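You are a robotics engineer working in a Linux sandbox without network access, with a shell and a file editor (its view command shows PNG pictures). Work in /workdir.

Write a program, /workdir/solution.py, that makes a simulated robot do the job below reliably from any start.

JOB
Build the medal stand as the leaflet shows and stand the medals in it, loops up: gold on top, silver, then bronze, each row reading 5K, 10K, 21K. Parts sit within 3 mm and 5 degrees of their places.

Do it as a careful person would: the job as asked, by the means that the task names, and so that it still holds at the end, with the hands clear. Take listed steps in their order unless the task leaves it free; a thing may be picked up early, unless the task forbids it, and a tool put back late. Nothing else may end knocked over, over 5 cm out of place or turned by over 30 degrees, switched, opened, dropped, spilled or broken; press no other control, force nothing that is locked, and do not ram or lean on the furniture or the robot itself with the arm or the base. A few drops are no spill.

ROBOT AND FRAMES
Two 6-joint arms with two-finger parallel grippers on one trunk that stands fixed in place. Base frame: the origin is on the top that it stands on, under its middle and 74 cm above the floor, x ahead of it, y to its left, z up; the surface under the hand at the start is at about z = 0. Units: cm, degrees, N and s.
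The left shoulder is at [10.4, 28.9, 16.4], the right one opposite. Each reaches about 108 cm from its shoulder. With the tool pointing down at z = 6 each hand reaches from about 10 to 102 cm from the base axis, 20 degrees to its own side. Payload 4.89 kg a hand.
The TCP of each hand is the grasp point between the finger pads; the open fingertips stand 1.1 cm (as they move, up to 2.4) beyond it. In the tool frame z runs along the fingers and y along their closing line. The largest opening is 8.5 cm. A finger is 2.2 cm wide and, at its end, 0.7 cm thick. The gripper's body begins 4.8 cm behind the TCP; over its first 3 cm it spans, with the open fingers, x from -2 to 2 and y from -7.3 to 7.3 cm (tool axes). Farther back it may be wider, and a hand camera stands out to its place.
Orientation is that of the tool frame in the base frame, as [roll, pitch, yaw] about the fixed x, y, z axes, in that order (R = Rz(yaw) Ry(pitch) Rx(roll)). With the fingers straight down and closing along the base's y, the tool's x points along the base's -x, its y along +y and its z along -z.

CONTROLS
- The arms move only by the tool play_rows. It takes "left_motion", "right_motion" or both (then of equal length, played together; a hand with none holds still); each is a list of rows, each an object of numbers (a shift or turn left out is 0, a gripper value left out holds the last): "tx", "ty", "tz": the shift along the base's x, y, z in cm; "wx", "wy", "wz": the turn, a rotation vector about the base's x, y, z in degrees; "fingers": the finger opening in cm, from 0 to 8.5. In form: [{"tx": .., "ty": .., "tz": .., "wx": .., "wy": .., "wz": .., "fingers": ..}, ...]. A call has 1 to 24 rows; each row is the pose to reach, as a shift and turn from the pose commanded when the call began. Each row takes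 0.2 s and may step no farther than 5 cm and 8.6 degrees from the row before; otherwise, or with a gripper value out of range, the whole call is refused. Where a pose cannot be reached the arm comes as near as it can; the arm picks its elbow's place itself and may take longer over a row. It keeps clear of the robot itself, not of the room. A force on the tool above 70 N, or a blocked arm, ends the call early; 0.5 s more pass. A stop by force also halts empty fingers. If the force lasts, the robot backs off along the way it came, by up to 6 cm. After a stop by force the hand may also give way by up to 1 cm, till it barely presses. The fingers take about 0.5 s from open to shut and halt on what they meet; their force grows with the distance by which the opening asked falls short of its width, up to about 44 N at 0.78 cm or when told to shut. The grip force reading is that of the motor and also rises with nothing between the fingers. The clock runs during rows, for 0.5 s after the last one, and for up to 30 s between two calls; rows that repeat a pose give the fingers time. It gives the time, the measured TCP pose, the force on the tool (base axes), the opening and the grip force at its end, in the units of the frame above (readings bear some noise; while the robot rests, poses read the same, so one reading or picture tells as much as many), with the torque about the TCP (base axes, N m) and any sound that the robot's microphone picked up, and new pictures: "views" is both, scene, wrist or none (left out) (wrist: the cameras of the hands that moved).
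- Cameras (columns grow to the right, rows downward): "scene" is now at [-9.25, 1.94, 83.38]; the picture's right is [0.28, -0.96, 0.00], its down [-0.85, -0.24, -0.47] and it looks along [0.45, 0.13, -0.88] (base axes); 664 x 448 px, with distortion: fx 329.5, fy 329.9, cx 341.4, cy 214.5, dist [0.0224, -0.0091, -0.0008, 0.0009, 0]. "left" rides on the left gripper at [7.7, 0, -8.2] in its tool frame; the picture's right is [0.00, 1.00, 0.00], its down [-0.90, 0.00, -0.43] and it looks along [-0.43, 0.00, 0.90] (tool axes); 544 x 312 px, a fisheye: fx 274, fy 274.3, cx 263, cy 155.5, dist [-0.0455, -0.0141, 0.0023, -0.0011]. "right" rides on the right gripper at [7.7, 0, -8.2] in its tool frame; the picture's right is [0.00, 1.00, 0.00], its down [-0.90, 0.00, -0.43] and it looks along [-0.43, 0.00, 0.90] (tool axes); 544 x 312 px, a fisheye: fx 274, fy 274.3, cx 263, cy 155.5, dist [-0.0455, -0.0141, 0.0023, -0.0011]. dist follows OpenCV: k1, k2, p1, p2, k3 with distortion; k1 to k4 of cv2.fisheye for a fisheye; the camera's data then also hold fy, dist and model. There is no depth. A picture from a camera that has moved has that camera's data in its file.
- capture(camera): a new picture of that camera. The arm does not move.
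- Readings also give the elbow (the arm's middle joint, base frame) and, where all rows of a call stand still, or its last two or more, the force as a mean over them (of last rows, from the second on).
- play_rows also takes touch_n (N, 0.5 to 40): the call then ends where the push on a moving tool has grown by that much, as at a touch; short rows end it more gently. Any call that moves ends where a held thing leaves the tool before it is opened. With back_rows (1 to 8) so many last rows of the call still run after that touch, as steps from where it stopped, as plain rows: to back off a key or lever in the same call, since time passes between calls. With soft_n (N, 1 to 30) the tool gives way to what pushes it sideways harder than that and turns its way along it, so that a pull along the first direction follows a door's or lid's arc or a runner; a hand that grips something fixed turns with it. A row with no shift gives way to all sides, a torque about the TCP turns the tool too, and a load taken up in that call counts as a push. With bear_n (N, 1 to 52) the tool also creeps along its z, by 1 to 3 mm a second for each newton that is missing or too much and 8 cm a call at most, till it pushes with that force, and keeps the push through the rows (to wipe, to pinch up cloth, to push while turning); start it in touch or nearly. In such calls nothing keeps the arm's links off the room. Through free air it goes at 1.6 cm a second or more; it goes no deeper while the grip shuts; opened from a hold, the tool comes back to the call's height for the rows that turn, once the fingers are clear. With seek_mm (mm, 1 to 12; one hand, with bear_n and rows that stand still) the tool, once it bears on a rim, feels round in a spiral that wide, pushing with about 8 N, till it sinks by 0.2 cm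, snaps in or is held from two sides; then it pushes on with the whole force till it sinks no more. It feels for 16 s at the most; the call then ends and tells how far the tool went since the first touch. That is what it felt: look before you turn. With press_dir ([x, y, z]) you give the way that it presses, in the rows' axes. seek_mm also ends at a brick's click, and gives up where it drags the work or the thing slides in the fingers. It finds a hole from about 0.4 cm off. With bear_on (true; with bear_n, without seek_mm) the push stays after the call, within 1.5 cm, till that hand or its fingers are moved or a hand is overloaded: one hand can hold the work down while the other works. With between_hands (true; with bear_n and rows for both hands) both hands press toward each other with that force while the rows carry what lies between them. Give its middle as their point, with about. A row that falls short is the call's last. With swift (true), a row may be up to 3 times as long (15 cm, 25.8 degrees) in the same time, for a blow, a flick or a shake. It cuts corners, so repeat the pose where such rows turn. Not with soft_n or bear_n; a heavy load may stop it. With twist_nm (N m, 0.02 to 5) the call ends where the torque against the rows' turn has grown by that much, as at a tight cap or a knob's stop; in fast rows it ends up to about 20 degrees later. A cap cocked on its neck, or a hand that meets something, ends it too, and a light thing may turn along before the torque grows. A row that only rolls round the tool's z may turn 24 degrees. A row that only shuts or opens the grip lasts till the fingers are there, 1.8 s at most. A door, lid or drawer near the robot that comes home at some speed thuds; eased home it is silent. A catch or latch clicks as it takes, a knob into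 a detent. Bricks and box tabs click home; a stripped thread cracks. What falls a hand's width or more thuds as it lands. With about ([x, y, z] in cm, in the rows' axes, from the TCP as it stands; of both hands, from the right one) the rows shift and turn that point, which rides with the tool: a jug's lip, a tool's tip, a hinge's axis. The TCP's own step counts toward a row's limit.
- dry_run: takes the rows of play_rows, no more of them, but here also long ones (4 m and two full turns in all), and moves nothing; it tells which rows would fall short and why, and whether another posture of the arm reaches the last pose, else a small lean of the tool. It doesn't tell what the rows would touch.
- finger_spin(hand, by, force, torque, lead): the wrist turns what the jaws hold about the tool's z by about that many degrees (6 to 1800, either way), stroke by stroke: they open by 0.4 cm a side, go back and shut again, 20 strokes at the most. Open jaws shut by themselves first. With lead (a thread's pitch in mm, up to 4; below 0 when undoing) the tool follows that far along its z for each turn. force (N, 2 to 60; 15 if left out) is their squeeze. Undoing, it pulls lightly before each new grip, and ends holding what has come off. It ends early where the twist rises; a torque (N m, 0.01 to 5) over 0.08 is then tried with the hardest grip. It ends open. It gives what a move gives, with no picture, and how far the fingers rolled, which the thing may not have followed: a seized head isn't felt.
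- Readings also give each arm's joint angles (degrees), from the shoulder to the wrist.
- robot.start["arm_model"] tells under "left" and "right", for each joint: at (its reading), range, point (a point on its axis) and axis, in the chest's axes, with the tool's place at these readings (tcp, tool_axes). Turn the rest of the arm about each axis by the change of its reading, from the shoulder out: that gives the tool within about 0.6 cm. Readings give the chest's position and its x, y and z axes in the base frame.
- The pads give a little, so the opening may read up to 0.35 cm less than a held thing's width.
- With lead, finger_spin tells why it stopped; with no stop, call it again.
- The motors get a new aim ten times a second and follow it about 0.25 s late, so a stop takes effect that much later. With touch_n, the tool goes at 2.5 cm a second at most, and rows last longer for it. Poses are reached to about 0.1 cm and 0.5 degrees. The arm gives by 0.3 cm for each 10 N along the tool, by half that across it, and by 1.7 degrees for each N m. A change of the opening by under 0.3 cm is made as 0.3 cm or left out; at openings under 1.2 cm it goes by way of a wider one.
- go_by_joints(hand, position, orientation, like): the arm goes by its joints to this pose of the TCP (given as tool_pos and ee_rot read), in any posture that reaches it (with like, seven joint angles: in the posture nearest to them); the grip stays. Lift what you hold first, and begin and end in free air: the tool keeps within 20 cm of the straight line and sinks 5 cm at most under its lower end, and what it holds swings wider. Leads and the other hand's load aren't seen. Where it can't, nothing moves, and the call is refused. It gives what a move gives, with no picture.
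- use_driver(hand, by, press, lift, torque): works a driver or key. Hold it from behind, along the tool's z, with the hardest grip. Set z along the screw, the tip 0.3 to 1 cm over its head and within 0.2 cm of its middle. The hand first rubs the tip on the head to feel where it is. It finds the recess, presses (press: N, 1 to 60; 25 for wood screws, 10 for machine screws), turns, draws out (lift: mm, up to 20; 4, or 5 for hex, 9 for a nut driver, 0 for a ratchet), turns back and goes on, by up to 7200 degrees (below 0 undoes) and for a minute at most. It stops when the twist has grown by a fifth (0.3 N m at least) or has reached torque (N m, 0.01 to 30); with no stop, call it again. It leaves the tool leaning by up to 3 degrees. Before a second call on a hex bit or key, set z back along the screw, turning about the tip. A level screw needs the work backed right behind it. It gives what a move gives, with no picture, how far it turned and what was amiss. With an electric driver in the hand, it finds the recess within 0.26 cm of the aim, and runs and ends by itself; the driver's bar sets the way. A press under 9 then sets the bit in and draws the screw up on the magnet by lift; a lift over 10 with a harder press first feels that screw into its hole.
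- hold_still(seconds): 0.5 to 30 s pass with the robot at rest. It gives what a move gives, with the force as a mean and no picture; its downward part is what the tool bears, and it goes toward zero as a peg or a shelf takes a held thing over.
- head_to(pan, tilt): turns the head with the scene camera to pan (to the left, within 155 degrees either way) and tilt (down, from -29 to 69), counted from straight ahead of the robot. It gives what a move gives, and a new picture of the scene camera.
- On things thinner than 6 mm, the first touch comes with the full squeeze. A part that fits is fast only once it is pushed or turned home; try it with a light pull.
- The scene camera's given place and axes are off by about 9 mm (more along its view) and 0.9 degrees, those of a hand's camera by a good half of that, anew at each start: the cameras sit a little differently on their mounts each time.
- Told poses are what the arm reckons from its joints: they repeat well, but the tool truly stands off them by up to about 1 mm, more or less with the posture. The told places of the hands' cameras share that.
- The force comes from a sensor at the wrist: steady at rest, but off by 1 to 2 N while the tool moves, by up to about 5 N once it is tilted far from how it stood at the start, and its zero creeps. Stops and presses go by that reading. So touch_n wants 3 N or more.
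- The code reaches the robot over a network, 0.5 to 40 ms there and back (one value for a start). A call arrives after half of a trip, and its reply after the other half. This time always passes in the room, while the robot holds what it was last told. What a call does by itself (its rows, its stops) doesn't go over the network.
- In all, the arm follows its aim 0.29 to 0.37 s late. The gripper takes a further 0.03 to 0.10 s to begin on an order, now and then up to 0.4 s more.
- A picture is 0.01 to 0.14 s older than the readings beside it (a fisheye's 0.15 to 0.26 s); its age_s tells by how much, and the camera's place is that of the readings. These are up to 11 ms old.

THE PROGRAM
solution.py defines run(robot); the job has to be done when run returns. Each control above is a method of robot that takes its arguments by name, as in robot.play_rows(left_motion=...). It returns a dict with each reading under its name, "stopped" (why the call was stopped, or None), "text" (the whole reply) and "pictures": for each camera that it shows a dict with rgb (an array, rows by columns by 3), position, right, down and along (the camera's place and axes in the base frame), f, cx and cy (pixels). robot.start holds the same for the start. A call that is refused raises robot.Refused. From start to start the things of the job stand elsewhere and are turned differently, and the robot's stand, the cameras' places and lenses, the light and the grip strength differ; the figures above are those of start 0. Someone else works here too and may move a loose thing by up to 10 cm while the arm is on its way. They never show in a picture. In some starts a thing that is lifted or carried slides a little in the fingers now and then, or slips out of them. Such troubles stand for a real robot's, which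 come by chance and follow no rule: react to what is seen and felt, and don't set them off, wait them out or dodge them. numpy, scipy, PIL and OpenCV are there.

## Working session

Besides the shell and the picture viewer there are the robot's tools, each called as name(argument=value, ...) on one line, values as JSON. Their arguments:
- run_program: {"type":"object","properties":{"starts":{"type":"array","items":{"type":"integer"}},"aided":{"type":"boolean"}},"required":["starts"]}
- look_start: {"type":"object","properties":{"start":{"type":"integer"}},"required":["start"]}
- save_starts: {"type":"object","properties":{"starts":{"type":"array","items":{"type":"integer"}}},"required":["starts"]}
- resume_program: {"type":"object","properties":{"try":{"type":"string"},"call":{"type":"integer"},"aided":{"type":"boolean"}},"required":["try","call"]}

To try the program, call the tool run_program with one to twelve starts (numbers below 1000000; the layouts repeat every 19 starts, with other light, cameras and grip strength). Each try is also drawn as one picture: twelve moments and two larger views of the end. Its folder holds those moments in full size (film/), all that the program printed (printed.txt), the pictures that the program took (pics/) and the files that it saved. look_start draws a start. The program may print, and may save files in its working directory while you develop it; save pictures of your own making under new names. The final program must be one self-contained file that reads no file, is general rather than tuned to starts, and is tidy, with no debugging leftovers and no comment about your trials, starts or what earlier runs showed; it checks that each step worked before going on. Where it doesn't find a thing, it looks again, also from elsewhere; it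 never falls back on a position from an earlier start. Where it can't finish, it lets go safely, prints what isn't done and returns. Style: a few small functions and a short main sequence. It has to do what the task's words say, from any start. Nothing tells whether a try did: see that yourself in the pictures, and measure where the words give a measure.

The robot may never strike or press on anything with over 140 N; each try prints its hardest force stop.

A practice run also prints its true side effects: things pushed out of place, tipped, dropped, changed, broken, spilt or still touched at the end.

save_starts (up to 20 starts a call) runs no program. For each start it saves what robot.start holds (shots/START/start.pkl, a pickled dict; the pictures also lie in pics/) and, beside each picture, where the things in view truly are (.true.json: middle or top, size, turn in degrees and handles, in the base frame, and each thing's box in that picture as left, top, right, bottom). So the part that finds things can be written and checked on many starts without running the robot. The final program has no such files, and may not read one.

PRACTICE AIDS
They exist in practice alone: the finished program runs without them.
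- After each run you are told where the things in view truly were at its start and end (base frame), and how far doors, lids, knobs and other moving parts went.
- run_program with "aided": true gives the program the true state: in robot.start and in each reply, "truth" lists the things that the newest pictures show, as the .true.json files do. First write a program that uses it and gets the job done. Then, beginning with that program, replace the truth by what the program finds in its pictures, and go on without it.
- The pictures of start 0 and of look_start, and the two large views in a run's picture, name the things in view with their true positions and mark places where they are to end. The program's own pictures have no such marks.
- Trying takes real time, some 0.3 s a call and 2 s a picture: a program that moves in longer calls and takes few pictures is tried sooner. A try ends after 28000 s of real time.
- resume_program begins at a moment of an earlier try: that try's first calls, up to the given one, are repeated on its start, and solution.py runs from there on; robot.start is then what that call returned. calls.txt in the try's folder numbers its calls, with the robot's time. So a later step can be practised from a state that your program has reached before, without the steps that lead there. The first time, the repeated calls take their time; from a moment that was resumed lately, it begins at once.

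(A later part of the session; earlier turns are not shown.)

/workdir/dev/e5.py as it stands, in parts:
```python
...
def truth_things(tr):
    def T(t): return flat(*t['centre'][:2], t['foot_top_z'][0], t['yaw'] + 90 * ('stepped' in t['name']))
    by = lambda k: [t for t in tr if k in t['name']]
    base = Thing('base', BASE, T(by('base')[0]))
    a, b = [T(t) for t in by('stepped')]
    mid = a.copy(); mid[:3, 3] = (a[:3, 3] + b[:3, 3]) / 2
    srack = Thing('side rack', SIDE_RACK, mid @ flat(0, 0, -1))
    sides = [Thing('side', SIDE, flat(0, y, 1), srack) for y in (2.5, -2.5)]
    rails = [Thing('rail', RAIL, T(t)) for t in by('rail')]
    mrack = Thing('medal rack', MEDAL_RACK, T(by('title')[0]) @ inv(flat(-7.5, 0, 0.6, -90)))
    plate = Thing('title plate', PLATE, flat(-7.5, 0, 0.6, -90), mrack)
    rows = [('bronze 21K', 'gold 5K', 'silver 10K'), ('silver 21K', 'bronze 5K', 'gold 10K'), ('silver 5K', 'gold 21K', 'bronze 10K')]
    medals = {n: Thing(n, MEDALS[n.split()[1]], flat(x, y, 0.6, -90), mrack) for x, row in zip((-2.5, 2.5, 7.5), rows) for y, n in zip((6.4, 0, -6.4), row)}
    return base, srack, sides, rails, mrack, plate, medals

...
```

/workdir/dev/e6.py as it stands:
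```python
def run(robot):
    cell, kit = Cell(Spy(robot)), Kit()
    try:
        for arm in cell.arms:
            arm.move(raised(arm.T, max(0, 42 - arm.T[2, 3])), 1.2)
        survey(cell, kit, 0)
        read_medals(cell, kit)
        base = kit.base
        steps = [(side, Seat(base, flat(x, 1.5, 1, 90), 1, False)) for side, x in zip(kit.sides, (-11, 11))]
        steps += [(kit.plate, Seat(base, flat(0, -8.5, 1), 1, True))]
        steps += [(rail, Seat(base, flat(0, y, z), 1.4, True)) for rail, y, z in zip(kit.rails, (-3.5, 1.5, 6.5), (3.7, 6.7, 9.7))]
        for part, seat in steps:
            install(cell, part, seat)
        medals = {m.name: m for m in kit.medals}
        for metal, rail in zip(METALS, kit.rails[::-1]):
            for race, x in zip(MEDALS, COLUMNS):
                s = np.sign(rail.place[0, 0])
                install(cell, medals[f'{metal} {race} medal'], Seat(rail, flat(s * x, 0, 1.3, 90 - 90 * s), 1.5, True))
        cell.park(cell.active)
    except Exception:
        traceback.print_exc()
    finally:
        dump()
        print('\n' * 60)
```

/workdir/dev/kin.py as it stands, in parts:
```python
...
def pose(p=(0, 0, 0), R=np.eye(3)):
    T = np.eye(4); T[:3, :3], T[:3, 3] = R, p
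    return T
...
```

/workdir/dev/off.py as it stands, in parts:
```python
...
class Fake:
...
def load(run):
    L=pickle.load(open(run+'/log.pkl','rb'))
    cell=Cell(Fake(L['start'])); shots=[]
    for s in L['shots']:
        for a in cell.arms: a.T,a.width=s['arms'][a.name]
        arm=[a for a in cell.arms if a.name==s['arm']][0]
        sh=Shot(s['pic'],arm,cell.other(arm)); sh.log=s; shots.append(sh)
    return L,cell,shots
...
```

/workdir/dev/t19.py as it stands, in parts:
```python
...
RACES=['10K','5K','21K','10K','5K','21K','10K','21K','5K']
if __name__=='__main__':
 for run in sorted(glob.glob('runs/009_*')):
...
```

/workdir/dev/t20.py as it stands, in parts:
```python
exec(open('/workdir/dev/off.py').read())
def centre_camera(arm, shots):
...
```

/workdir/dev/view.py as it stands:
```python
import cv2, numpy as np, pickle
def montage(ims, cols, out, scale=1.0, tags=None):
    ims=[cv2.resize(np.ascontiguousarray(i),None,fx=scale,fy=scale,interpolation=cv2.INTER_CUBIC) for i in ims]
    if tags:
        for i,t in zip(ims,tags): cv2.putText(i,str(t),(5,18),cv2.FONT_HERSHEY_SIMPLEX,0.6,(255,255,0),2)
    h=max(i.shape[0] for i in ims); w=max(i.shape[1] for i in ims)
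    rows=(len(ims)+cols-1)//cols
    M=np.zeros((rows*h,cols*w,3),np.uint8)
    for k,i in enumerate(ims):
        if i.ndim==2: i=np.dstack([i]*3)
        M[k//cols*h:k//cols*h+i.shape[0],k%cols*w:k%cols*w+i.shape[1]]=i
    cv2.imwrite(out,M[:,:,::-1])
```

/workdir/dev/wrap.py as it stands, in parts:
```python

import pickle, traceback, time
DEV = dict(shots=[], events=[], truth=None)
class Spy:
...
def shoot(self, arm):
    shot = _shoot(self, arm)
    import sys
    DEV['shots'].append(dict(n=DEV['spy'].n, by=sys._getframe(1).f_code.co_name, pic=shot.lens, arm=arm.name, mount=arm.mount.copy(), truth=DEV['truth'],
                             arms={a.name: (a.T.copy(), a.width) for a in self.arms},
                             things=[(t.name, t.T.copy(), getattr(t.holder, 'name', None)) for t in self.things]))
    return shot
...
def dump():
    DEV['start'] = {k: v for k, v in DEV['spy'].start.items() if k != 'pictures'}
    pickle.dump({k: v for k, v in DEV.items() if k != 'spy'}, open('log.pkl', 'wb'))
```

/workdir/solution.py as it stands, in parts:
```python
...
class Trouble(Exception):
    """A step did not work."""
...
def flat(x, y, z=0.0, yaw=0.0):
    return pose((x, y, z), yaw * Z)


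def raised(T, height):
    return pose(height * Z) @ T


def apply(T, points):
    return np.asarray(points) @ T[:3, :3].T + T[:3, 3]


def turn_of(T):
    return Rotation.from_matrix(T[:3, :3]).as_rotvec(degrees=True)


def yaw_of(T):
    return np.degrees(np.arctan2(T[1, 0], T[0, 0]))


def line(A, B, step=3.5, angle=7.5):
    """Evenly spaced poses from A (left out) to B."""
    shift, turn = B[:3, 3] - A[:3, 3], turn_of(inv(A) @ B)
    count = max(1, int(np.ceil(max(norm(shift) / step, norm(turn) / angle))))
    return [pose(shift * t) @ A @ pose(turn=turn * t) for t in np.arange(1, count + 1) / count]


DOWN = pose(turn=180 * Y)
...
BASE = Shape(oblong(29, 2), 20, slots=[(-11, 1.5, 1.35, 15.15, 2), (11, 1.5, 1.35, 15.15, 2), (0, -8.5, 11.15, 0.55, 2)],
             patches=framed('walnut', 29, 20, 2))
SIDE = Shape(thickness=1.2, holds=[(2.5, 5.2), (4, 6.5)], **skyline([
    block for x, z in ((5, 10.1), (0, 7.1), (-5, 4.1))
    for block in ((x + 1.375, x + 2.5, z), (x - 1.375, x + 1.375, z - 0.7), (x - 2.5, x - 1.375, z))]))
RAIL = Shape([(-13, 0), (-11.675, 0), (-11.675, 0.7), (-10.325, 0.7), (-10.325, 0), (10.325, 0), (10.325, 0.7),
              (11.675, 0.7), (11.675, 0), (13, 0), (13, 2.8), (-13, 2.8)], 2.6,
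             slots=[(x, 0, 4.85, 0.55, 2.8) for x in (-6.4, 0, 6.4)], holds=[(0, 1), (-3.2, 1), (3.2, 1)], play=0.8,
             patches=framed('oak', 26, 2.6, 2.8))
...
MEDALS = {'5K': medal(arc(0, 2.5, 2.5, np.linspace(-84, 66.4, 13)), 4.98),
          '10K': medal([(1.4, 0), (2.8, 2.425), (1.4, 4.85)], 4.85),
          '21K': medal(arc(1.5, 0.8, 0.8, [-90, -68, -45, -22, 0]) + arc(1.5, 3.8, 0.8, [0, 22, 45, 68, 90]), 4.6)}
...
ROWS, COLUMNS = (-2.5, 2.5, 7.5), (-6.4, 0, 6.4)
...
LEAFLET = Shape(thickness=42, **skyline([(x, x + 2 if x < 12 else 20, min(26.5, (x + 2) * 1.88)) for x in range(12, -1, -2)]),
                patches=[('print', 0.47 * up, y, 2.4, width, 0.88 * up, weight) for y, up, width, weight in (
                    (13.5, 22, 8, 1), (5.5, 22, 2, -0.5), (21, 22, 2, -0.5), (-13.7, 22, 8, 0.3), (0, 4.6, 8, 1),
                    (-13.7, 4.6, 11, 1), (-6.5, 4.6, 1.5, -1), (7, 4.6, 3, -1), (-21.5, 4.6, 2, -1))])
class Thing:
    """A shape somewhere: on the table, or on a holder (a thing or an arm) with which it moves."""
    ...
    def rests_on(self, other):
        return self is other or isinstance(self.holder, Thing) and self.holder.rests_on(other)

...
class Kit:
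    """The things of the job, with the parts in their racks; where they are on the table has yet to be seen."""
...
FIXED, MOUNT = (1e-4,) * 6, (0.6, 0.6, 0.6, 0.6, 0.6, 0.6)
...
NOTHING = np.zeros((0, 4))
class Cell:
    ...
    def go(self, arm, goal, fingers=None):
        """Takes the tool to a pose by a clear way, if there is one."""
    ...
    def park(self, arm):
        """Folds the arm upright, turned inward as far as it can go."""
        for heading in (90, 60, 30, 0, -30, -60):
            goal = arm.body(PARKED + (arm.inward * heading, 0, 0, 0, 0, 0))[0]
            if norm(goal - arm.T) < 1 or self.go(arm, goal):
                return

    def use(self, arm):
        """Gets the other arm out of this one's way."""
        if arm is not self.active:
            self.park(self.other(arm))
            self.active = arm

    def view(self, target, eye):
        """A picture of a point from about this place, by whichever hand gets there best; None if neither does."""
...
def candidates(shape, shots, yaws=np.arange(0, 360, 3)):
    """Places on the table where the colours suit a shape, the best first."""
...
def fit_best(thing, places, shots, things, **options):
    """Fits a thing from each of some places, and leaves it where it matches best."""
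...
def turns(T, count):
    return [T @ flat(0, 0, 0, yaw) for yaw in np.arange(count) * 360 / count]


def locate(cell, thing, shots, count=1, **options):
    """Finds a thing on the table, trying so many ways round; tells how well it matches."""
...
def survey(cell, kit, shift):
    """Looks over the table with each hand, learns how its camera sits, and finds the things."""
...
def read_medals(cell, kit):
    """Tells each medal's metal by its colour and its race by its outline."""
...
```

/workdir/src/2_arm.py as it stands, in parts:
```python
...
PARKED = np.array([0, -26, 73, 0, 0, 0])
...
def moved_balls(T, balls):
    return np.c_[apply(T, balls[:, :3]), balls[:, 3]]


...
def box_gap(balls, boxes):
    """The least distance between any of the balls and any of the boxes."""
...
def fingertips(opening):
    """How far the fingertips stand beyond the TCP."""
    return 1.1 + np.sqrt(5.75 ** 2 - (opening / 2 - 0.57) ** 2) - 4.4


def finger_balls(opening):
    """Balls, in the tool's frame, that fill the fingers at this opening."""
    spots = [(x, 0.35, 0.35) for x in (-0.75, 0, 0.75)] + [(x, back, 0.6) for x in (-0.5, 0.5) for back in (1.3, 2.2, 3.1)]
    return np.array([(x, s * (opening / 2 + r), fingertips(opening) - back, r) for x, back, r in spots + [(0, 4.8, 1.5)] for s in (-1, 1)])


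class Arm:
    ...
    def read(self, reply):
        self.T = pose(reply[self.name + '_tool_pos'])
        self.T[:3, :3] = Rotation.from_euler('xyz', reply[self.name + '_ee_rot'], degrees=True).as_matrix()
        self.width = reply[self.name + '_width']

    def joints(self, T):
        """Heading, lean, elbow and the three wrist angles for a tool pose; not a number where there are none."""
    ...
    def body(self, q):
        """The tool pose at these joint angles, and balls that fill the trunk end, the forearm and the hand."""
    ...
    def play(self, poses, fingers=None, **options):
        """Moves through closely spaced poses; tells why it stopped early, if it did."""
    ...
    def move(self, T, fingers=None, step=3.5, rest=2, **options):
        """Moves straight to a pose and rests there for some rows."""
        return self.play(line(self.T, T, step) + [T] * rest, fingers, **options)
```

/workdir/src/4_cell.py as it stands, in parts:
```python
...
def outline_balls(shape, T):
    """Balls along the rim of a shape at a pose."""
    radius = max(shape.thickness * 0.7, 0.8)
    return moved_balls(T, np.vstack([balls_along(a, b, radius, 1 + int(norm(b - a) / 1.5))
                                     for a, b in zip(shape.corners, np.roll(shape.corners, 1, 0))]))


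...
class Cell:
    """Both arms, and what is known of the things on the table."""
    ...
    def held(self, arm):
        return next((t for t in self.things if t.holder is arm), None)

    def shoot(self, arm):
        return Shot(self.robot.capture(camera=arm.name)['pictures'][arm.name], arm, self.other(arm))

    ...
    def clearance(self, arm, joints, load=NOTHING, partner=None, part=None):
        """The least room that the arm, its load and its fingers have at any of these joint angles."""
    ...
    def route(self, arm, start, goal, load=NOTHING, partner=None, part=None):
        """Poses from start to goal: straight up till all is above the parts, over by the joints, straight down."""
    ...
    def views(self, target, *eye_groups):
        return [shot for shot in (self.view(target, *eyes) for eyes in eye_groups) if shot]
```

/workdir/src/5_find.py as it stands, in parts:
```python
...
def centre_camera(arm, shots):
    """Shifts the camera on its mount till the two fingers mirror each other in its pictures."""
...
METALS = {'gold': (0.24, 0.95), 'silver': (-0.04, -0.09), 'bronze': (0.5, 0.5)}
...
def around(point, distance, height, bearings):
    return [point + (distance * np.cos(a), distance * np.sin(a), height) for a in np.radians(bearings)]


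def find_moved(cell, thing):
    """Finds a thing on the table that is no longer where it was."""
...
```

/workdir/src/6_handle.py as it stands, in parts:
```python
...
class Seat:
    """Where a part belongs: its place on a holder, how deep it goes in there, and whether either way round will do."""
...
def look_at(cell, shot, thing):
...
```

```bash
cd /workdir && cat > src/7_handle.py <<'E'


# ---------------------------------------------------------------- choosing grips

HOVER, LIFT, SNUG = 7, 3, 0.25


class Grip:
    """A tool pose in a part's frame, from where the fingertips are; the width that it holds; how awkward it is."""

    def __init__(self, tips, width, cost):
        self.T, self.width, self.cost = tips @ flat(0, 0, -fingertips(width)), width, cost
        self.opening = width + (0.8 if 2 < width < 3 else 1.2)


def face_grips(shape):
    for (i, (x, z, angle)), tilt, flip in itertools.product(enumerate(shape.holds), (0, 12, -12, 24, -24, 36, -36), (0, 180)):
        tips = pose((x, 0, z), angle * Y) @ flat(0, 0, 1.1 * abs(np.sin(np.radians(tilt))), flip) @ pose(turn=tilt * Y) @ DOWN
        yield Grip(tips, shape.thickness, abs(tilt) / 30 + 0.5 * (i > 0))


def rim_grips(shape):
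    for (x, z, angle, width), face, tilt, flip in itertools.product(shape.pinches, (90, -90), (0, 25, -25, 50, -50), (90, -90)):
        tips = pose((x, 0, z), -angle * Y) @ pose(turn=face * X) @ flat(0, 0, 0, flip) @ pose(turn=tilt * Y)
        yield Grip(tips @ flat(0, 0, 0.5 if tilt else min(shape.thickness / 2, 0.5)), width, 0.5 + abs(tilt) / 50 + abs(x) / 8)


def backed(T, distance=HOVER):
    return T @ flat(0, 0, -distance)


def room_at(cell, arm, part, T, grip):
    """The room that an arm has to hold a part at this pose, and to come and go."""
    tool = T @ grip.T
    room = -1 if tool[2, 2] > -0.3 else cell.clearance(
        arm, [arm.joints(P) for P in (tool, backed(tool), raised(tool, HOVER))], partner=NOTHING, part=part)
    if room > 0:
        fingers = np.vstack([moved_balls(backed(tool, back), finger_balls(opening))
                             for back, opening in ((0, grip.width), (0, grip.opening), (1.5, grip.opening), (3, grip.opening))])
        room = min(room, 1 + 5 * box_gap(fingers, cell.boxes(part)), 3 + 15 * (fingers[:, 2] - fingers[:, 3]).min())
    return min(room, 2.5)


def best_first(options):
    return [option[1:] for option in sorted(options, key=lambda option: -option[0])]


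def picks(cell, part):
    """The arms and grips with which a part can be taken up, and their room."""
    found = [(room_at(cell, arm, part, part.T, grip), arm, grip) for arm in cell.arms
             for grip in (*face_grips(part.shape), *rim_grips(part.shape))]
    return best_first((room - grip.cost, arm, grip, room) for room, arm, grip in found if room > 0)


def hover(seat, yaw, grip):
    return raised(seat.at(yaw) @ grip.T, seat.depth + 2.5)


def direct_ways(cell, part, seat, options):
    """Arms, grips and ways round by which one hand can take a part to a seat."""
    found = [(min(room, room_at(cell, arm, part, seat.at(yaw), grip)), arm, grip, yaw)
             for arm, grip, room in options for yaw in seat.yaws if seat.depth == 0 or grip.width == part.shape.thickness]
    for arm, grip, yaw in best_first((room - grip.cost + 0.3 * (arm is cell.active) - yaw / 900, arm, grip, yaw)
                                     for room, arm, grip, yaw in found if room > 0)[:12]:
        if cell.route(arm, raised(part.T @ grip.T, LIFT), hover(seat, yaw, grip), cell.load(part, grip.T), NOTHING, part):
            yield arm, grip, yaw


# ---------------------------------------------------------------- handling parts

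def take(cell, arm, part, grip):
    """Takes up a part from the hovering hand."""
    goal = part.T @ grip.T
    arm.move(backed(goal, 3), step=2, rest=0)
    arm.move(goal, step=0.4, touch_n=5)
    short = -(inv(goal) @ arm.T)[2, 3]
    if short < 0.6:
        arm.play([arm.T] * 2, 0)
    print(' take', round(short, 2), arm.width)
    if abs(arm.width - grip.width) > 0.3:
        arm.play([arm.T] * 2, grip.opening)
        arm.move(backed(arm.T), step=1.5)
        raise Astray('the fingers did not get hold of it')
    off = inv(goal) @ arm.T
    part.place, part.holder, arm.gripped = inv(grip.T @ flat(off[0, 3], 0, off[2, 3])), arm, arm.width
    arm.move(raised(arm.T, LIFT), step=0.6, rest=0)


def let_go(arm, part, T, holder, opening):
    part.put(T, holder)
    arm.gripped = 0
    arm.play([arm.T] * 2, opening)
    arm.move(backed(arm.T), step=1.5, rest=0)


def feel(arm, part, T, rim):
    """Lowers the held part from above a rim toward a pose; tells how far above that pose it touches."""
    goal = T @ inv(part.place)
    below = rim + 0.4 - (arm.T - goal)[2, 3]
    if below > -0.5:
        arm.play(line(arm.T, raised(arm.T, max(below, 0.2)), 0.7) + [raised(goal, rim + 0.4)] * 2)
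    else:
        arm.move(raised(goal, rim + 0.6), step=0.4, touch_n=5)
    arm.move(raised(goal, -0.3), step=0.12, rest=0, touch_n=3.5)
    return (arm.T - goal)[2, 3]


NUDGES = [(x * 0.12, y * 0.12) for y in (0, -1, 1, -2, 2) for x in (0, -1, 1, -2, 2)]


def insert(arm, part, T, depth):
    """Feels the held part into its slot."""
    heights = {(0, 0): feel(arm, part, T, depth)}
    if heights[0, 0] > SNUG:
        slid = feel(arm, part, T @ flat(0.45, 0.45), max(depth, min(heights[0, 0], SLIDE) + depth)) - depth
        print(' slid', round(slid, 2))
        if slid > 0.15:
            part.put(raised(part.T, -slid), arm)
            heights = {(0, 0): feel(arm, part, T, depth)}
    best = (0, 0)
    while heights[best] > SNUG and len(heights) < 13:
        nudge = min((n for n in NUDGES if n not in heights), key=lambda n: norm(np.subtract(n, best)) + 0.1 * norm(n))
        heights[nudge] = feel(arm, part, T @ flat(*nudge), depth)
        if heights[nudge] < max(SNUG, heights[best] - 0.25):
            best = nudge
    print(' insert', {k: round(float(v), 2) for k, v in heights.items()})
    if heights[best] > SNUG and feel(arm, part, T @ flat(*best), depth) > SNUG + 0.1:
        arm.play([arm.T] * 3, bear_n=8, seek_mm=7, press_dir=[0, 0, -1])
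        print(' seek', (inv(T) @ part.T)[:3, 3].round(2))


def put(cell, arm, part, grip, seat, yaw):
    """Carries the held part to its seat and leaves it there."""
    for attempt in range(3):
        if not cell.go(arm, hover(seat, yaw, grip)):
            raise Trouble(f'there is no clear way for the {part.name}')
        if not seat.holder or look_at(cell, cell.shoot(arm), seat.holder) or attempt == 2:
            break
        cell.go(arm, raised(arm.T, 15))
        find_moved(cell, seat.holder.root)
    if seat.depth:
        insert(arm, part, seat.at(yaw), seat.depth)
    else:
        feel(arm, part, seat.at(yaw), 0)
    let_go(arm, part, seat.at(yaw), seat.holder, grip.opening)


def reach(cell, part, options):
    """Brings a hand over a part by the first of these ways that is open."""
    for way in options:
        arm, grip = way[:2]
        cell.use(arm)
        if cell.go(arm, backed(part.T @ grip.T), grip.opening):
            return way


def bring(cell, part, seat):
    """Moves a part to a seat."""
    confirmed = None
    for _ in range(4):
        way = reach(cell, part, direct_ways(cell, part, seat, picks(cell, part)))
        if not way:
            raise Trouble(f'no hand can take the {part.name} to its place')
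        arm, grip, yaw = way
        print(part.name, arm.name, turn_of(grip.T @ DOWN).round(), yaw)
        if look_at(cell, cell.shoot(arm), part) or confirmed:
            break
        before = part.middle
        find_moved(cell, part.root)
        confirmed = norm(part.middle - before) < 0.4
    take(cell, arm, part, grip)
    put(cell, arm, part, grip, seat, yaw)


def free_spots(cell, part, upright=np.eye(4)):
    """Seats on the bare table with room for a part, the nearest to it first."""
    boxes, found = cell.boxes(part), []
    for x, y, yaw in itertools.product(range(16, 57, 4), range(-64, 65, 4), range(0, 180, 30)):
        T = flat(x, y, 0, yaw) @ upright
        balls = outline_balls(part.shape, T)
        if balls[:, 0].min() > 10 and balls[:, 0].max() < 62 and box_gap(balls, boxes) > 2.5 \
                and min(norm(balls[:, :2] - arm.foot[:2], axis=1).min() for arm in cell.arms) > 16:
            found.append((-norm(T[:3, 3] - part.middle), Seat(None, T)))
    return [seat for seat, in best_first(found)]


def can_bring(cell, part, seat):
    return any(direct_ways(cell, part, seat, picks(cell, part)))


def rehearse(cell, steps, part, T, seat):
    """Whether a part could be brought from a pose to its seat once these steps are done."""
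    before = [(t, t.place, t.holder) for t in cell.things]
    for earlier, its_seat in steps:
        earlier.put(its_seat.at(0), its_seat.holder)
    part.put(T, None)
    possible = can_bring(cell, part, seat)
    for t, t.place, t.holder in before:
        pass
    return possible
E
cat > dev/plan.py <<'E'
exec(open('/workdir/dev/off.py').read())
import json
def setup(st):
    start=pickle.load(open(f'/workdir/shots/{st}/start.pkl','rb'))
    tr=json.load(open(glob.glob(f'/workdir/shots/{st}/pics/*scene*.true.json')[0])); tr=tr if isinstance(tr,list) else tr['things']
    cell,kit=Cell(Fake(start)),Kit()
    base,srack,sides,rails,mrack,plate,medals=truth_things(tr)
    kit.base.place,kit.side_rack.place,kit.medal_rack.place=base.T,srack.T,mrack.T
    if len(rails)<3: rails.append(Thing('',RAIL,flat(30,48,0,0)))
    for a,b in zip(kit.rails,rails): a.place=b.T
    for t,n in zip(kit.medals,['silver 10K','gold 5K','bronze 21K','gold 10K','bronze 5K','silver 21K','bronze 10K','gold 21K','silver 5K']): t.name,t.shape=n+' medal',MEDALS[n.split()[1]]
    front=max(apply(base.T,[(x,y,0) for x in(-14.5,14.5) for y in (-10,10)])[:,0])
    cell.things=kit.all+[Thing('leaflet',LEAFLET,flat(front+4,base.T[1,3]-5,0,0))]
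    for a in cell.arms: a.width=1.6; a.T=a.body(PARKED+(a.inward*90,0,0,0,0,0))[0]
    return cell,kit
def steps_of(kit):
    base=kit.base
    steps = [(side, Seat(base, flat(x, 1.5, 1, 90), 1, (0,))) for side, x in zip(kit.sides, (-11, 11))]
    steps += [(kit.plate, Seat(base, flat(0, -8.5, 1), 1))]
    steps += [(rail, Seat(base, flat(0, y, z), 1.4)) for rail, y, z in zip(kit.rails, (-3.5, 1.5, 6.5), (3.7, 6.7, 9.7))]
    m={t.name:t for t in kit.medals}
    steps += [(m[f'{metal} {race} medal'],Seat(rail,flat(x,0,1.3),1.5)) for metal,rail in zip(METALS,kit.rails[::-1]) for race,x in zip(MEDALS,COLUMNS)]
    return steps
if __name__=='__main__':
  for st in eval(sys.argv[1]):
    cell,kit=setup(st); out=[]; t0=time.time()
    for part,seat in steps_of(kit):
        w=next(direct_ways(cell,part,seat,picks(cell,part)),None)
        if w:
            arm,grip,yaw=w; cell.active=arm
            r=cell.route(arm, raised(part.T @ grip.T, LIFT), hover(seat, yaw, grip), cell.load(part, grip.T), None, part)
            out.append(f"{arm.name[0]}{grip.cost:.1f}h{max(T[2,3] for T in r):.0f}" if r else 'PARTNER')
        else: out.append('NONE')
        part.put(seat.at(0),seat.holder)
    print(st,*out,f'{time.time()-t0:.0f}s',flush=True)
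E
git mv 2>/dev/null; rm -f src/6_handle.py; python3 dev/plan.py "range(19)"
```

```text
0 r0.8h29 r0.0h23 r0.0h21 l0.4h20 l0.4h22 l0.0h19 l0.0h25 l0.0h30 l0.0h28 l0.0h28 l0.0h29 l0.0h26 l0.0h28 l0.0h28 l0.0h26 5s
1 r0.5h25 r0.0h23 r0.0h21 NONE NONE NONE r0.0h26 r0.0h31 r0.0h29 r0.0h27 r0.0h31 r0.0h27 l0.0h29 l0.0h30 l0.0h26 10s
2 r0.8h23 r0.0h25 r0.0h21 r0.4h22 l0.0h36 l0.0h36 l0.0h25 l0.0h30 l0.0h28 NONE l0.0h30 l0.0h27 l0.0h31 l0.0h32 l0.0h27 4s
3 l0.8h24 l0.0h23 l0.8h19 l0.0h23 l0.0h36 l0.0h29 l0.4h22 r0.0h26 r0.0h26 r0.0h27 r0.4h28 r0.0h26 r0.0h28 r0.0h27 l0.0h29 4s
4 r0.8h28 r0.0h24 l0.0h21 r0.0h21 r0.0h23 l0.4h21 l0.0h22 l0.0h28 l0.0h28 l0.0h27 l0.0h28 l0.0h28 l0.0h28 l0.0h31 l0.0h28 4s
5 l0.0h23 r0.0h24 r0.0h20 NONE NONE NONE r0.0h24 r0.0h29 r0.0h27 r1.7h26 r0.0h28 NONE r0.0h27 r0.0h27 r0.0h26 10s
6 r0.8h25 r0.0h23 l0.0h20 r0.0h23 r0.0h23 l0.4h22 l0.0h25 l0.0h32 r1.3h26 NONE r0.0h27 r0.0h26 r0.0h26 r0.0h26 r0.0h26 4s
7 r0.8h28 r0.0h26 l0.0h22 l0.0h19 l0.0h28 l0.0h36 l0.0h22 l0.0h28 l0.0h27 l0.0h27 l0.0h28 l0.0h27 l0.0h28 l0.0h30 l0.0h27 4s
8 r0.8h28 r0.0h25 l0.0h22 l0.0h20 l0.0h21 l0.0h37 l0.0h23 l0.0h30 l0.0h30 l0.0h29 l0.0h30 l0.0h28 l0.0h29 r0.0h28 r0.0h27 4s
9 l0.5h25 l0.0h24 l0.0h20 l0.0h37 l0.0h30 l0.4h22 l0.0h25 l0.0h31 l0.0h28 l0.0h28 l0.0h29 l0.0h27 l0.0h28 l0.0h29 l0.0h26 5s
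10 r0.8h25 r0.0h23 l0.0h20 l0.0h22 l0.0h20 l0.4h22 l0.0h26 l0.0h31 l0.0h28 l0.0h28 l0.0h30 l0.0h27 l0.0h28 l0.0h29 l0.0h26 4s
11 l0.8h28 l0.0h23 l0.0h21 l0.0h22 l0.0h28 l0.0h37 l0.0h23 l0.0h27 l0.0h26 l0.0h27 l0.0h27 l0.0h26 l0.0h28 l0.0h28 l0.0h26 5s
12 r0.8h23 r0.0h24 l0.0h22 l0.4h20 l0.4h21 l0.8h28 l0.0h23 l0.0h28 l0.0h26 l0.0h28 l0.0h29 l0.0h26 l0.0h29 l0.0h30 l0.0h26 4s
13 r0.8h29 r0.0h23 r0.0h21 l0.0h28 l0.0h20 l0.4h22 l0.0h26 l0.0h31 l0.0h28 l0.0h28 l0.0h30 l0.0h27 l0.0h28 l0.0h29 l0.0h26 4s
14 l0.5h24 l0.0h24 l0.0h20 l0.0h20 l0.4h22 l0.0h19 l0.0h26 l0.0h30 l0.0h28 l0.0h29 l0.0h29 l0.0h27 l0.0h28 l0.0h29 l0.0h26 4s
15 r0.8h23 r0.0h25 l0.0h21 r0.0h22 r0.0h27 l0.4h31 l0.0h24 l0.4h29 l0.0h27 l0.0h29 l0.4h29 l0.0h26 l0.0h30 r0.0h27 l0.0h26 4s
16 l0.8h29 l0.0h23 l0.0h21 l0.0h21 l0.0h21 l0.0h29 l0.0h22 l0.0h29 l0.0h29 l0.0h28 l0.0h29 l0.0h28 l0.0h28 r0.0h28 r0.0h27 5s
17 l0.8h25 l0.0h23 l0.4h19 l0.0h36 l0.0h20 r0.0h26 r0.4h23 r0.0h26 r0.0h26 r0.0h26 r0.0h27 r0.0h27 r0.0h27 r0.0h26 l0.0h28 5s
18 r0.8h23 r0.0h23 l0.0h20 l0.0h22 l0.0h19 l0.0h21 l0.0h23 l0.0h30 l0.0h29 l0.0h27 l0.0h29 l0.0h27 l0.0h27 r0.0h28 l0.0h27 4s
```

```bash
cd /workdir && cat > dev/t21.py <<'E'
exec(open('/workdir/dev/plan.py').read().split("if __name__")[0])
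def show(st,k):
    cell,kit=setup(st); S=steps_of(kit)
    for part,seat in S[:k]: part.put(seat.at(0),seat.holder)
    part,seat=S[k]; print(st,part.name,part.middle)
    P=picks(cell,part); print(len(P))
    rows=[]
    for arm,grip,room in P:
        if grip.width!=part.shape.thickness: continue
        for yaw in seat.yaws:
            r2=room_at(cell,arm,part,seat.at(yaw),grip)
            if r2>0: rows.append((min(room,r2)-grip.cost,arm,grip,yaw,room,r2))
    for sc,arm,grip,yaw,room,r2 in sorted(rows,key=lambda r:-r[0])[:14]:
        a,b=raised(part.T @ grip.T, LIFT), hover(seat, yaw, grip)
        print(' ',arm.name,turn_of(grip.T@DOWN).round(),yaw,round(room,2),round(r2,2),bool(cell.route(arm,a,b, cell.load(part, grip.T), NOTHING, part)),arm.joints(a).round(),arm.joints(b).round())
show(8,0); show(2,9); show(5,11)
E
python3 dev/t21.py
```

```text
8 side [34.968 26.39   6.05 ]
39
  right [-37.   0. 176.] 0 2.5 2.5 True [ 63.  38.  79.  10. -22. 114.] [ 44.  26.  91. -15. -19.  50.]
  right [  0. -24.   0.] 0 2.5 2.5 True [ 63.  38.  79.  10. -22. -66.] [  44.   26.   91.  -15.  -19. -130.]
  left [ 0. -0.  0.] 0 2.14 2.5 True [ -4. -12. 134.   0.  -0.  -1.] [-35.  16. 104.   0.  -0. -49.]
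  right [  0.  -0. 180.] 0 2.14 2.5 True [ 54.  40.  68.  -0.   0. 121.] [ 33.  14. 107.   0.   0.  63.]
  right [ 0. -0.  0.] 0 2.14 2.5 True [ 54.  40.  68.   0.  -0. -59.] [  33.   14.  107.   -0.   -0. -117.]
  left [ 0. 12.  0.] 0 2.5 2.5 True [ -4.  -5. 126. -12.   0.  -1.] [-39.  21.  95.  -9.   8. -44.]
  right [ 0. 12.  0.] 0 2.5 2.5 True [ 50.  42.  62.  -7.  10. -55.] [  28.   10.  113.    4.   11. -112.]
  right [ 19.  -0. 179.] 0 2.5 2.5 True [ 50.  42.  62.  -7.  10. 125.] [ 28.  10. 113.   4.  11.  68.]
  left [  0. -12.   0.] 0 1.78 2.5 True [ -4. -20. 146.  12.  -0.  -1.] [-29.  12. 115.   7. -10. -54.]
  right [-19.   0. 179.] 0 1.78 2.5 True [ 59.  38.  75.   5. -11. 117.] [ 39.  20.  99.  -7. -10.  56.]
  right [  0. -12.   0.] 0 1.78 2.5 True [ 59.  38.  75.   5. -11. -63.] [  39.   20.   99.   -7.  -10. -124.]
  left [ 0. -0.  0.] 0 1.33 2.5 True [ -4. -14. 137.   0.  -0.  -1.] [-34.  16. 107.   0.  -0. -50.]
  right [ 0. -0.  0.] 0 1.33 2.5 True [ 55.  39.  70.   0.  -0. -60.] [  35.   16.  106.   -0.   -0. -119.]
  right [  0.  -0. 180.] 0 1.33 2.5 True [ 55.  39.  70.  -0.   0. 120.] [ 35.  16. 106.   0.   0.  61.]
2 silver 5K medal [ 43.314 -13.894   3.44 ]
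0
5 silver 21K medal [38.069 -6.312  3.25 ]
0
```

```bash
cd /workdir && python3 - <<'E'
p='src/7_handle.py'; s=open(p).read()
s=s.replace("    return min(room, 2.5)\n","    return min(room, 1.5)\n")
a=s.index('def free_spots')
s=s[:a]+'''def free_spots(cell, part, upright=np.eye(4)):
    """Seats on the bare table with room for a part, those in the middle of it first."""
    boxes, found = cell.boxes(part), []
    for x, y, yaw in itertools.product(range(16, 57, 5), range(-65, 66, 5), range(0, 180, 30)):
        T = flat(x, y, 0, yaw) @ upright
        balls = outline_balls(part.shape, T)
        if balls[:, 0].min() > 10 and balls[:, 0].max() < 62 and box_gap(balls, boxes) > 2 \\
                and min(norm(balls[:, :2] - arm.foot[:2], axis=1).min() for arm in cell.arms) > 16:
            found.append((-norm((x - 35, y)), Seat(None, T)))
    return [seat for seat, in best_first(found)]


def can_bring(cell, part, seat):
    return any(direct_ways(cell, part, seat, picks(cell, part)))


def can_bring_later(cell, steps, part, T, seat):
    """Whether a part could be brought from a pose on the table to its seat once these steps are done."""
    before = [(t, t.T, t.holder) for t in [part] + [earlier for earlier, _ in steps]]
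    for earlier, its_seat in steps:
        earlier.put(its_seat.at(0), its_seat.holder)
    part.put(T, None)
    possible = can_bring(cell, part, seat)
    for t, place, holder in before:
        t.put(place, holder)
    return possible


def lay_out_rails(cell, steps):
    """Moves each rail that the sides would cut off from the arms to a better place on the table."""
    for i, (part, seat) in enumerate(steps):
        if part.shape is RAIL and not can_bring_later(cell, steps[:i], part, part.T, seat):
            spot = next((spot for spot in free_spots(cell, part)
                         if can_bring_later(cell, steps[:i], part, spot.at(0), seat) and can_bring(cell, part, spot)), None)
            print('relay', spot and spot.place[:2, 3], spot and yaw_of(spot.place))
            if spot:
                bring(cell, part, spot)


# ---------------------------------------------------------------- the job

def leaflet_steps(kit):
    """The parts and their seats in the leaflet's order: sides, title plate, rails, then gold, silver and bronze."""
    base, medals = kit.base, {t.name: t for t in kit.medals}
    return ([(side, Seat(base, flat(x, 1.5, 1, 90), 1, (0,))) for side, x in zip(kit.sides, (-11, 11))]
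            + [(kit.plate, Seat(base, flat(0, -8.5, 1), 1))]
            + [(rail, Seat(base, flat(0, y, z), 1.4)) for rail, y, z in zip(kit.rails, (-3.5, 1.5, 6.5), (3.7, 6.7, 9.7))]
            + [(medals[f'{metal} {race} medal'], Seat(rail, flat(x, 0, 1.3), 1.5))
               for metal, rail in zip(METALS, kit.rails[::-1]) for race, x in zip(MEDALS, COLUMNS)])
'''
# a rail looks the same either way round: keep its frame that of its seat
s=s.replace("    let_go(arm, part, seat.at(yaw), seat.holder, grip.opening)\n","""    if yaw:
        turn_round(cell, part)
    let_go(arm, part, seat.at(0), seat.holder, grip.opening)
""")
s=s.replace('''def feel(''','''def turn_round(cell, part):
    """Counts a part that looks the same either way round as standing the other way round."""
    for t in cell.things:
        if t.holder is part:
            t.place = flat(0, 0, 0, 180) @ t.place


def feel(''')
open(p,'w').write(s)
p='dev/plan.py'; s=open(p).read()
s=s.replace("front=max(apply(base.T,[(x,y,0) for x in(-14.5,14.5) for y in (-10,10)])[:,0])","front=max(np.r_[apply(base.T,[(x,y,0) for x in(-14.5,14.5) for y in (-10,10)]),apply(mrack.T,[(x,y,0) for x in(-10,10) for y in (-10,10)])][:,0])")
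a=s.index('def steps_of'); b=s.index("if __name__")
s=s[:a]+"steps_of=leaflet_steps\n"+s[b:]
s=s.replace("    for part,seat in steps_of(kit):\n","    bring=lambda cell,part,spot: part.put(spot.at(0),None)\n    lay_out_rails(cell,steps_of(kit))\n    for part,seat in steps_of(kit):\n")
open(p,'w').write(s)
E
timeout 550 python3 dev/plan.py "[1,5,0,2,6,8]"
```

```text
relay [ 46. -15.] 0.0
relay [ 46. -25.] 0.0
relay [ 36. -35.] 0.0
1 r0.5h25 r0.0h23 r0.0h21 r0.0h36 r0.0h37 r0.0h40 r0.0h26 r0.0h31 r0.0h29 r0.0h27 r0.0h31 r0.0h27 l0.0h29 l0.0h30 l0.0h26 15s
relay [41. 15.] 90.0
5 l0.0h23 l0.0h23 l0.0h20 l0.0h19 l0.0h20 l0.0h38 l0.0h28 l0.0h33 r0.0h27 r0.0h26 r0.0h28 r0.0h26 r0.0h27 r0.0h27 r0.0h26 9s
0 r0.0h24 r0.0h23 r0.0h21 l0.4h20 l0.4h22 l0.0h19 l0.0h25 l0.0h30 l0.0h28 l0.0h28 l0.0h29 l0.0h26 l0.0h28 l0.0h28 l0.0h26 5s
2 r0.0h23 r0.0h25 r0.0h21 l0.0h20 l0.0h28 l0.0h23 l0.0h25 l0.0h30 l0.0h28 l0.0h30 l0.0h30 l0.0h27 l0.0h31 l0.0h32 l0.0h27 5s
6 r0.8h25 r0.0h23 l0.0h20 l0.0h22 l0.0h21 l0.0h23 l0.0h25 l0.0h32 l0.0h30 l0.0h28 l0.0h30 l0.0h27 l0.0h28 r0.0h26 r0.0h26 6s
8 l0.0h24 l0.0h23 l0.0h22 l0.0h20 l0.0h21 l0.0h37 l0.0h23 l0.0h30 l0.0h30 l0.0h29 l0.0h30 l0.0h28 l0.0h29 r0.0h28 r0.0h27 5s
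```

```bash
cd /workdir && python3 - <<'E'
p='src/7_handle.py'; s=open(p).read()
a=s.index('def turn_round'); b=s.index('def feel(')
s=s[:a]+s[b:]
s=s.replace("""    if yaw:
        turn_round(cell, part)
""","")
s=s.replace('''    found = [(min(room, room_at(cell, arm, part, seat.at(yaw), grip)), arm, grip, yaw)
             for arm, grip, room in options for yaw in seat.yaws if seat.depth == 0 or grip.width == part.shape.thickness]
''','''    yaws = (0,) if any(t.holder is part for t in cell.things) else seat.yaws
    found = [(min(room, room_at(cell, arm, part, seat.at(yaw), grip)), arm, grip, yaw)
             for arm, grip, room in options for yaw in yaws if grip.width == part.shape.thickness]
''')
open(p,'w').write(s)
p='dev/wrap.py'; s=open(p).read()
s=s.replace("import pickle, traceback, time","""import pickle, traceback, time, builtins
_dbg = open('dbg.txt', 'w')
np.set_printoptions(suppress=True, linewidth=200)
def print(*a, **k):
    builtins.print(DEV['spy'].n if 'spy' in DEV else '', *a, file=_dbg, flush=True)""")
s=s.replace("things=[(t.name, t.T.copy(), getattr(t.holder, 'name', None)) for t in self.things]))","tag=DEV.get('tag'), things=[(t.name, t.T.copy(), getattr(t.holder, 'name', None)) for t in self.things]))")
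s+='''
def truth_of(part):
    key = {'5K': 'round', '10K': 'six sided', '21K': 'square'}
    w = part.name.split()
    name = f'{key[w[1]]} {w[0]} medal' if 'K' in part.name else part.name
    return [t for t in DEV['truth'] or [] if name in t['name'] and ('sided' in t['name']) == ('sided' in name)]
'''
open(p,'w').write(s)
E
cat > dev/e7.py <<'E'

RNG = np.random.default_rng()
DROP = set()
_go = Cell.go
def go(self, arm, goal, fingers=None):
    part = self.held(arm)
    if part in DROP:
        DROP.discard(part)
        poses = self.route(arm, arm.T, goal, self.load(part, inv(part.place)))
        k = RNG.integers(1, len(poses))
        print('DROP at', k, len(poses), poses[k][:3, 3].round(1))
        arm.gripped = 0
        rows = arm.rows((poses[1:] + [goal] * 3)[:k + 2])
        if len(rows) > 24:
            arm.play(poses[1:k - 10]); rows = arm.rows((poses[1:] + [goal] * 3)[k - 11:k + 2])
        for r in rows[-3:]: r['fingers'] = part.shape.thickness + 2.5
        arm.read(self.robot.play_rows(**{arm.name + '_motion': rows}))
        raise Astray('dropped')
    return _go(self, arm, goal, fingers)
Cell.go = go

def dataset(cell, part):
    arm = part.holder if isinstance(part.holder, Arm) else cell.active
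    arm.gripped = 0
    spot = part.middle * (1, 1, 0) + 2 * Z
    cell.things.remove(part); part.holder = None
    print('LOST', part.name, spot.round(1))
    arm.move(raised(arm.T, 5), 1.2)
    DEV['tag'] = ('wide', part.name, spot)
    cell.views(spot, *(around(spot, 10, 30, b + np.array([0, -25, 25])) for b in (0, 120, 240)))
    t = truth_of(part)
    if not t:
        DEV['truth'] = cell.robot.capture(camera='scene').get('truth'); t = truth_of(part)
    print('TRUTH', t)
    if t:
        known = [u.middle for u in cell.things if u.shape is part.shape]
        c = np.array(max(t, key=lambda u: min([norm(k - u['centre']) for k in known] + [99]))['centre'])
        if c[2] > -5:
            DEV['tag'] = ('close', part.name, c)
            cell.views(c, *(around(c, 8, 21, b + np.array([0, -25, 25])) for b in (60, 180, 300)))
    DEV['tag'] = None

_insert = insert
def insert(arm, part, T, depth):
    if '5K' in part.name:
        a = RNG.uniform(-8, 8); print('TILT', round(a, 1)); DEV['tilt'] = a
        T = T @ flat(0, 0, 2.5) @ pose(turn=a * Y) @ flat(0, 0, -2.5)
    _insert(arm, part, T, depth)

def run(robot):
    cell, kit = Cell(Spy(robot)), Kit()
    try:
        for arm in cell.arms:
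            arm.move(raised(arm.T, max(0, 42 - arm.T[2, 3])), 1.2)
        survey(cell, kit)
        read_medals(cell, kit)
        steps = leaflet_steps(kit)
        lay_out_rails(cell, steps)
        DROP.update(RNG.choice(kit.medals, 4, replace=False))
        for part, seat in steps:
            try:
                bring(cell, part, seat)
                DEV['tag'] = ('check', part.name, DEV.pop('tilt', 0))
                front = yaw_of(seat.at(0)) - 90
                bearings = [front + a for a in (0, -20, 20)] + ([front + 180 + a for a in (0, -20, 20)] if part.shape is SIDE else [])
                if not cell.view(part.middle, *around(part.middle, 14, 17, bearings), *around(part.middle, 14, 22, bearings)): print('NO VIEW')
                DEV['tag'] = None
            except Astray as e:
                print('ASTRAY', e)
                dataset(cell, part)
                if part.shape in (SIDE, RAIL): break
        cell.park(cell.active)
        DEV['truth'] = cell.robot.capture(camera='scene').get('truth')
    except Exception:
        print(traceback.format_exc())
    finally:
        dump()
E
cat src/[1-7]*.py dev/wrap.py dev/e7.py > solution.py && python3 -c "import solution" && rm -f dbg.txt && python3 - <<'E'
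exec(open('/workdir/dev/off.py').read())
L,cell,shots=load('runs/009_start7')
kit=Kit()
for a in cell.arms:
    own=[s for s in shots if s.arm is a][:7]; a.width=1.2
    centre_camera(a,own); print(fit_best(kit.base,turns(next(candidates(BASE,own)),2),own,[kit.base],reach=20,mount_leeway=MOUNT))
cell.things=[kit.base]
for thing in [kit.side_rack, kit.medal_rack] + kit.rails:
    cell.things += [t for t in kit.all if t.rests_on(thing)]; locate(cell,thing,shots[:14])
cell.views=lambda *a: shots[14:16]
read_medals(cell,kit); print([t.name for t in kit.medals])
E
```

```text
0.9630872483221476
0.9797160243407708
 locate side rack 0.82 [37.2 31.1]
 locate medal rack 0.76 [ 21.6 -18.1]
 locate rail 0.89 [41.6 55.7]
 locate rail 0.92 [33.  65.9]
 locate rail 0.91 [40.4 46.4]
medals 2 [4 0 8 1 6 5 7 2 3] [0.86 0.91 0.81 0.88 0.87 0.88 0.72 0.9  0.89]
['silver 10K medal', 'gold 5K medal', 'bronze 21K medal', 'gold 10K medal', 'bronze 5K medal', 'silver 21K medal', 'bronze 10K medal', 'gold 21K medal', 'silver 5K medal']
```

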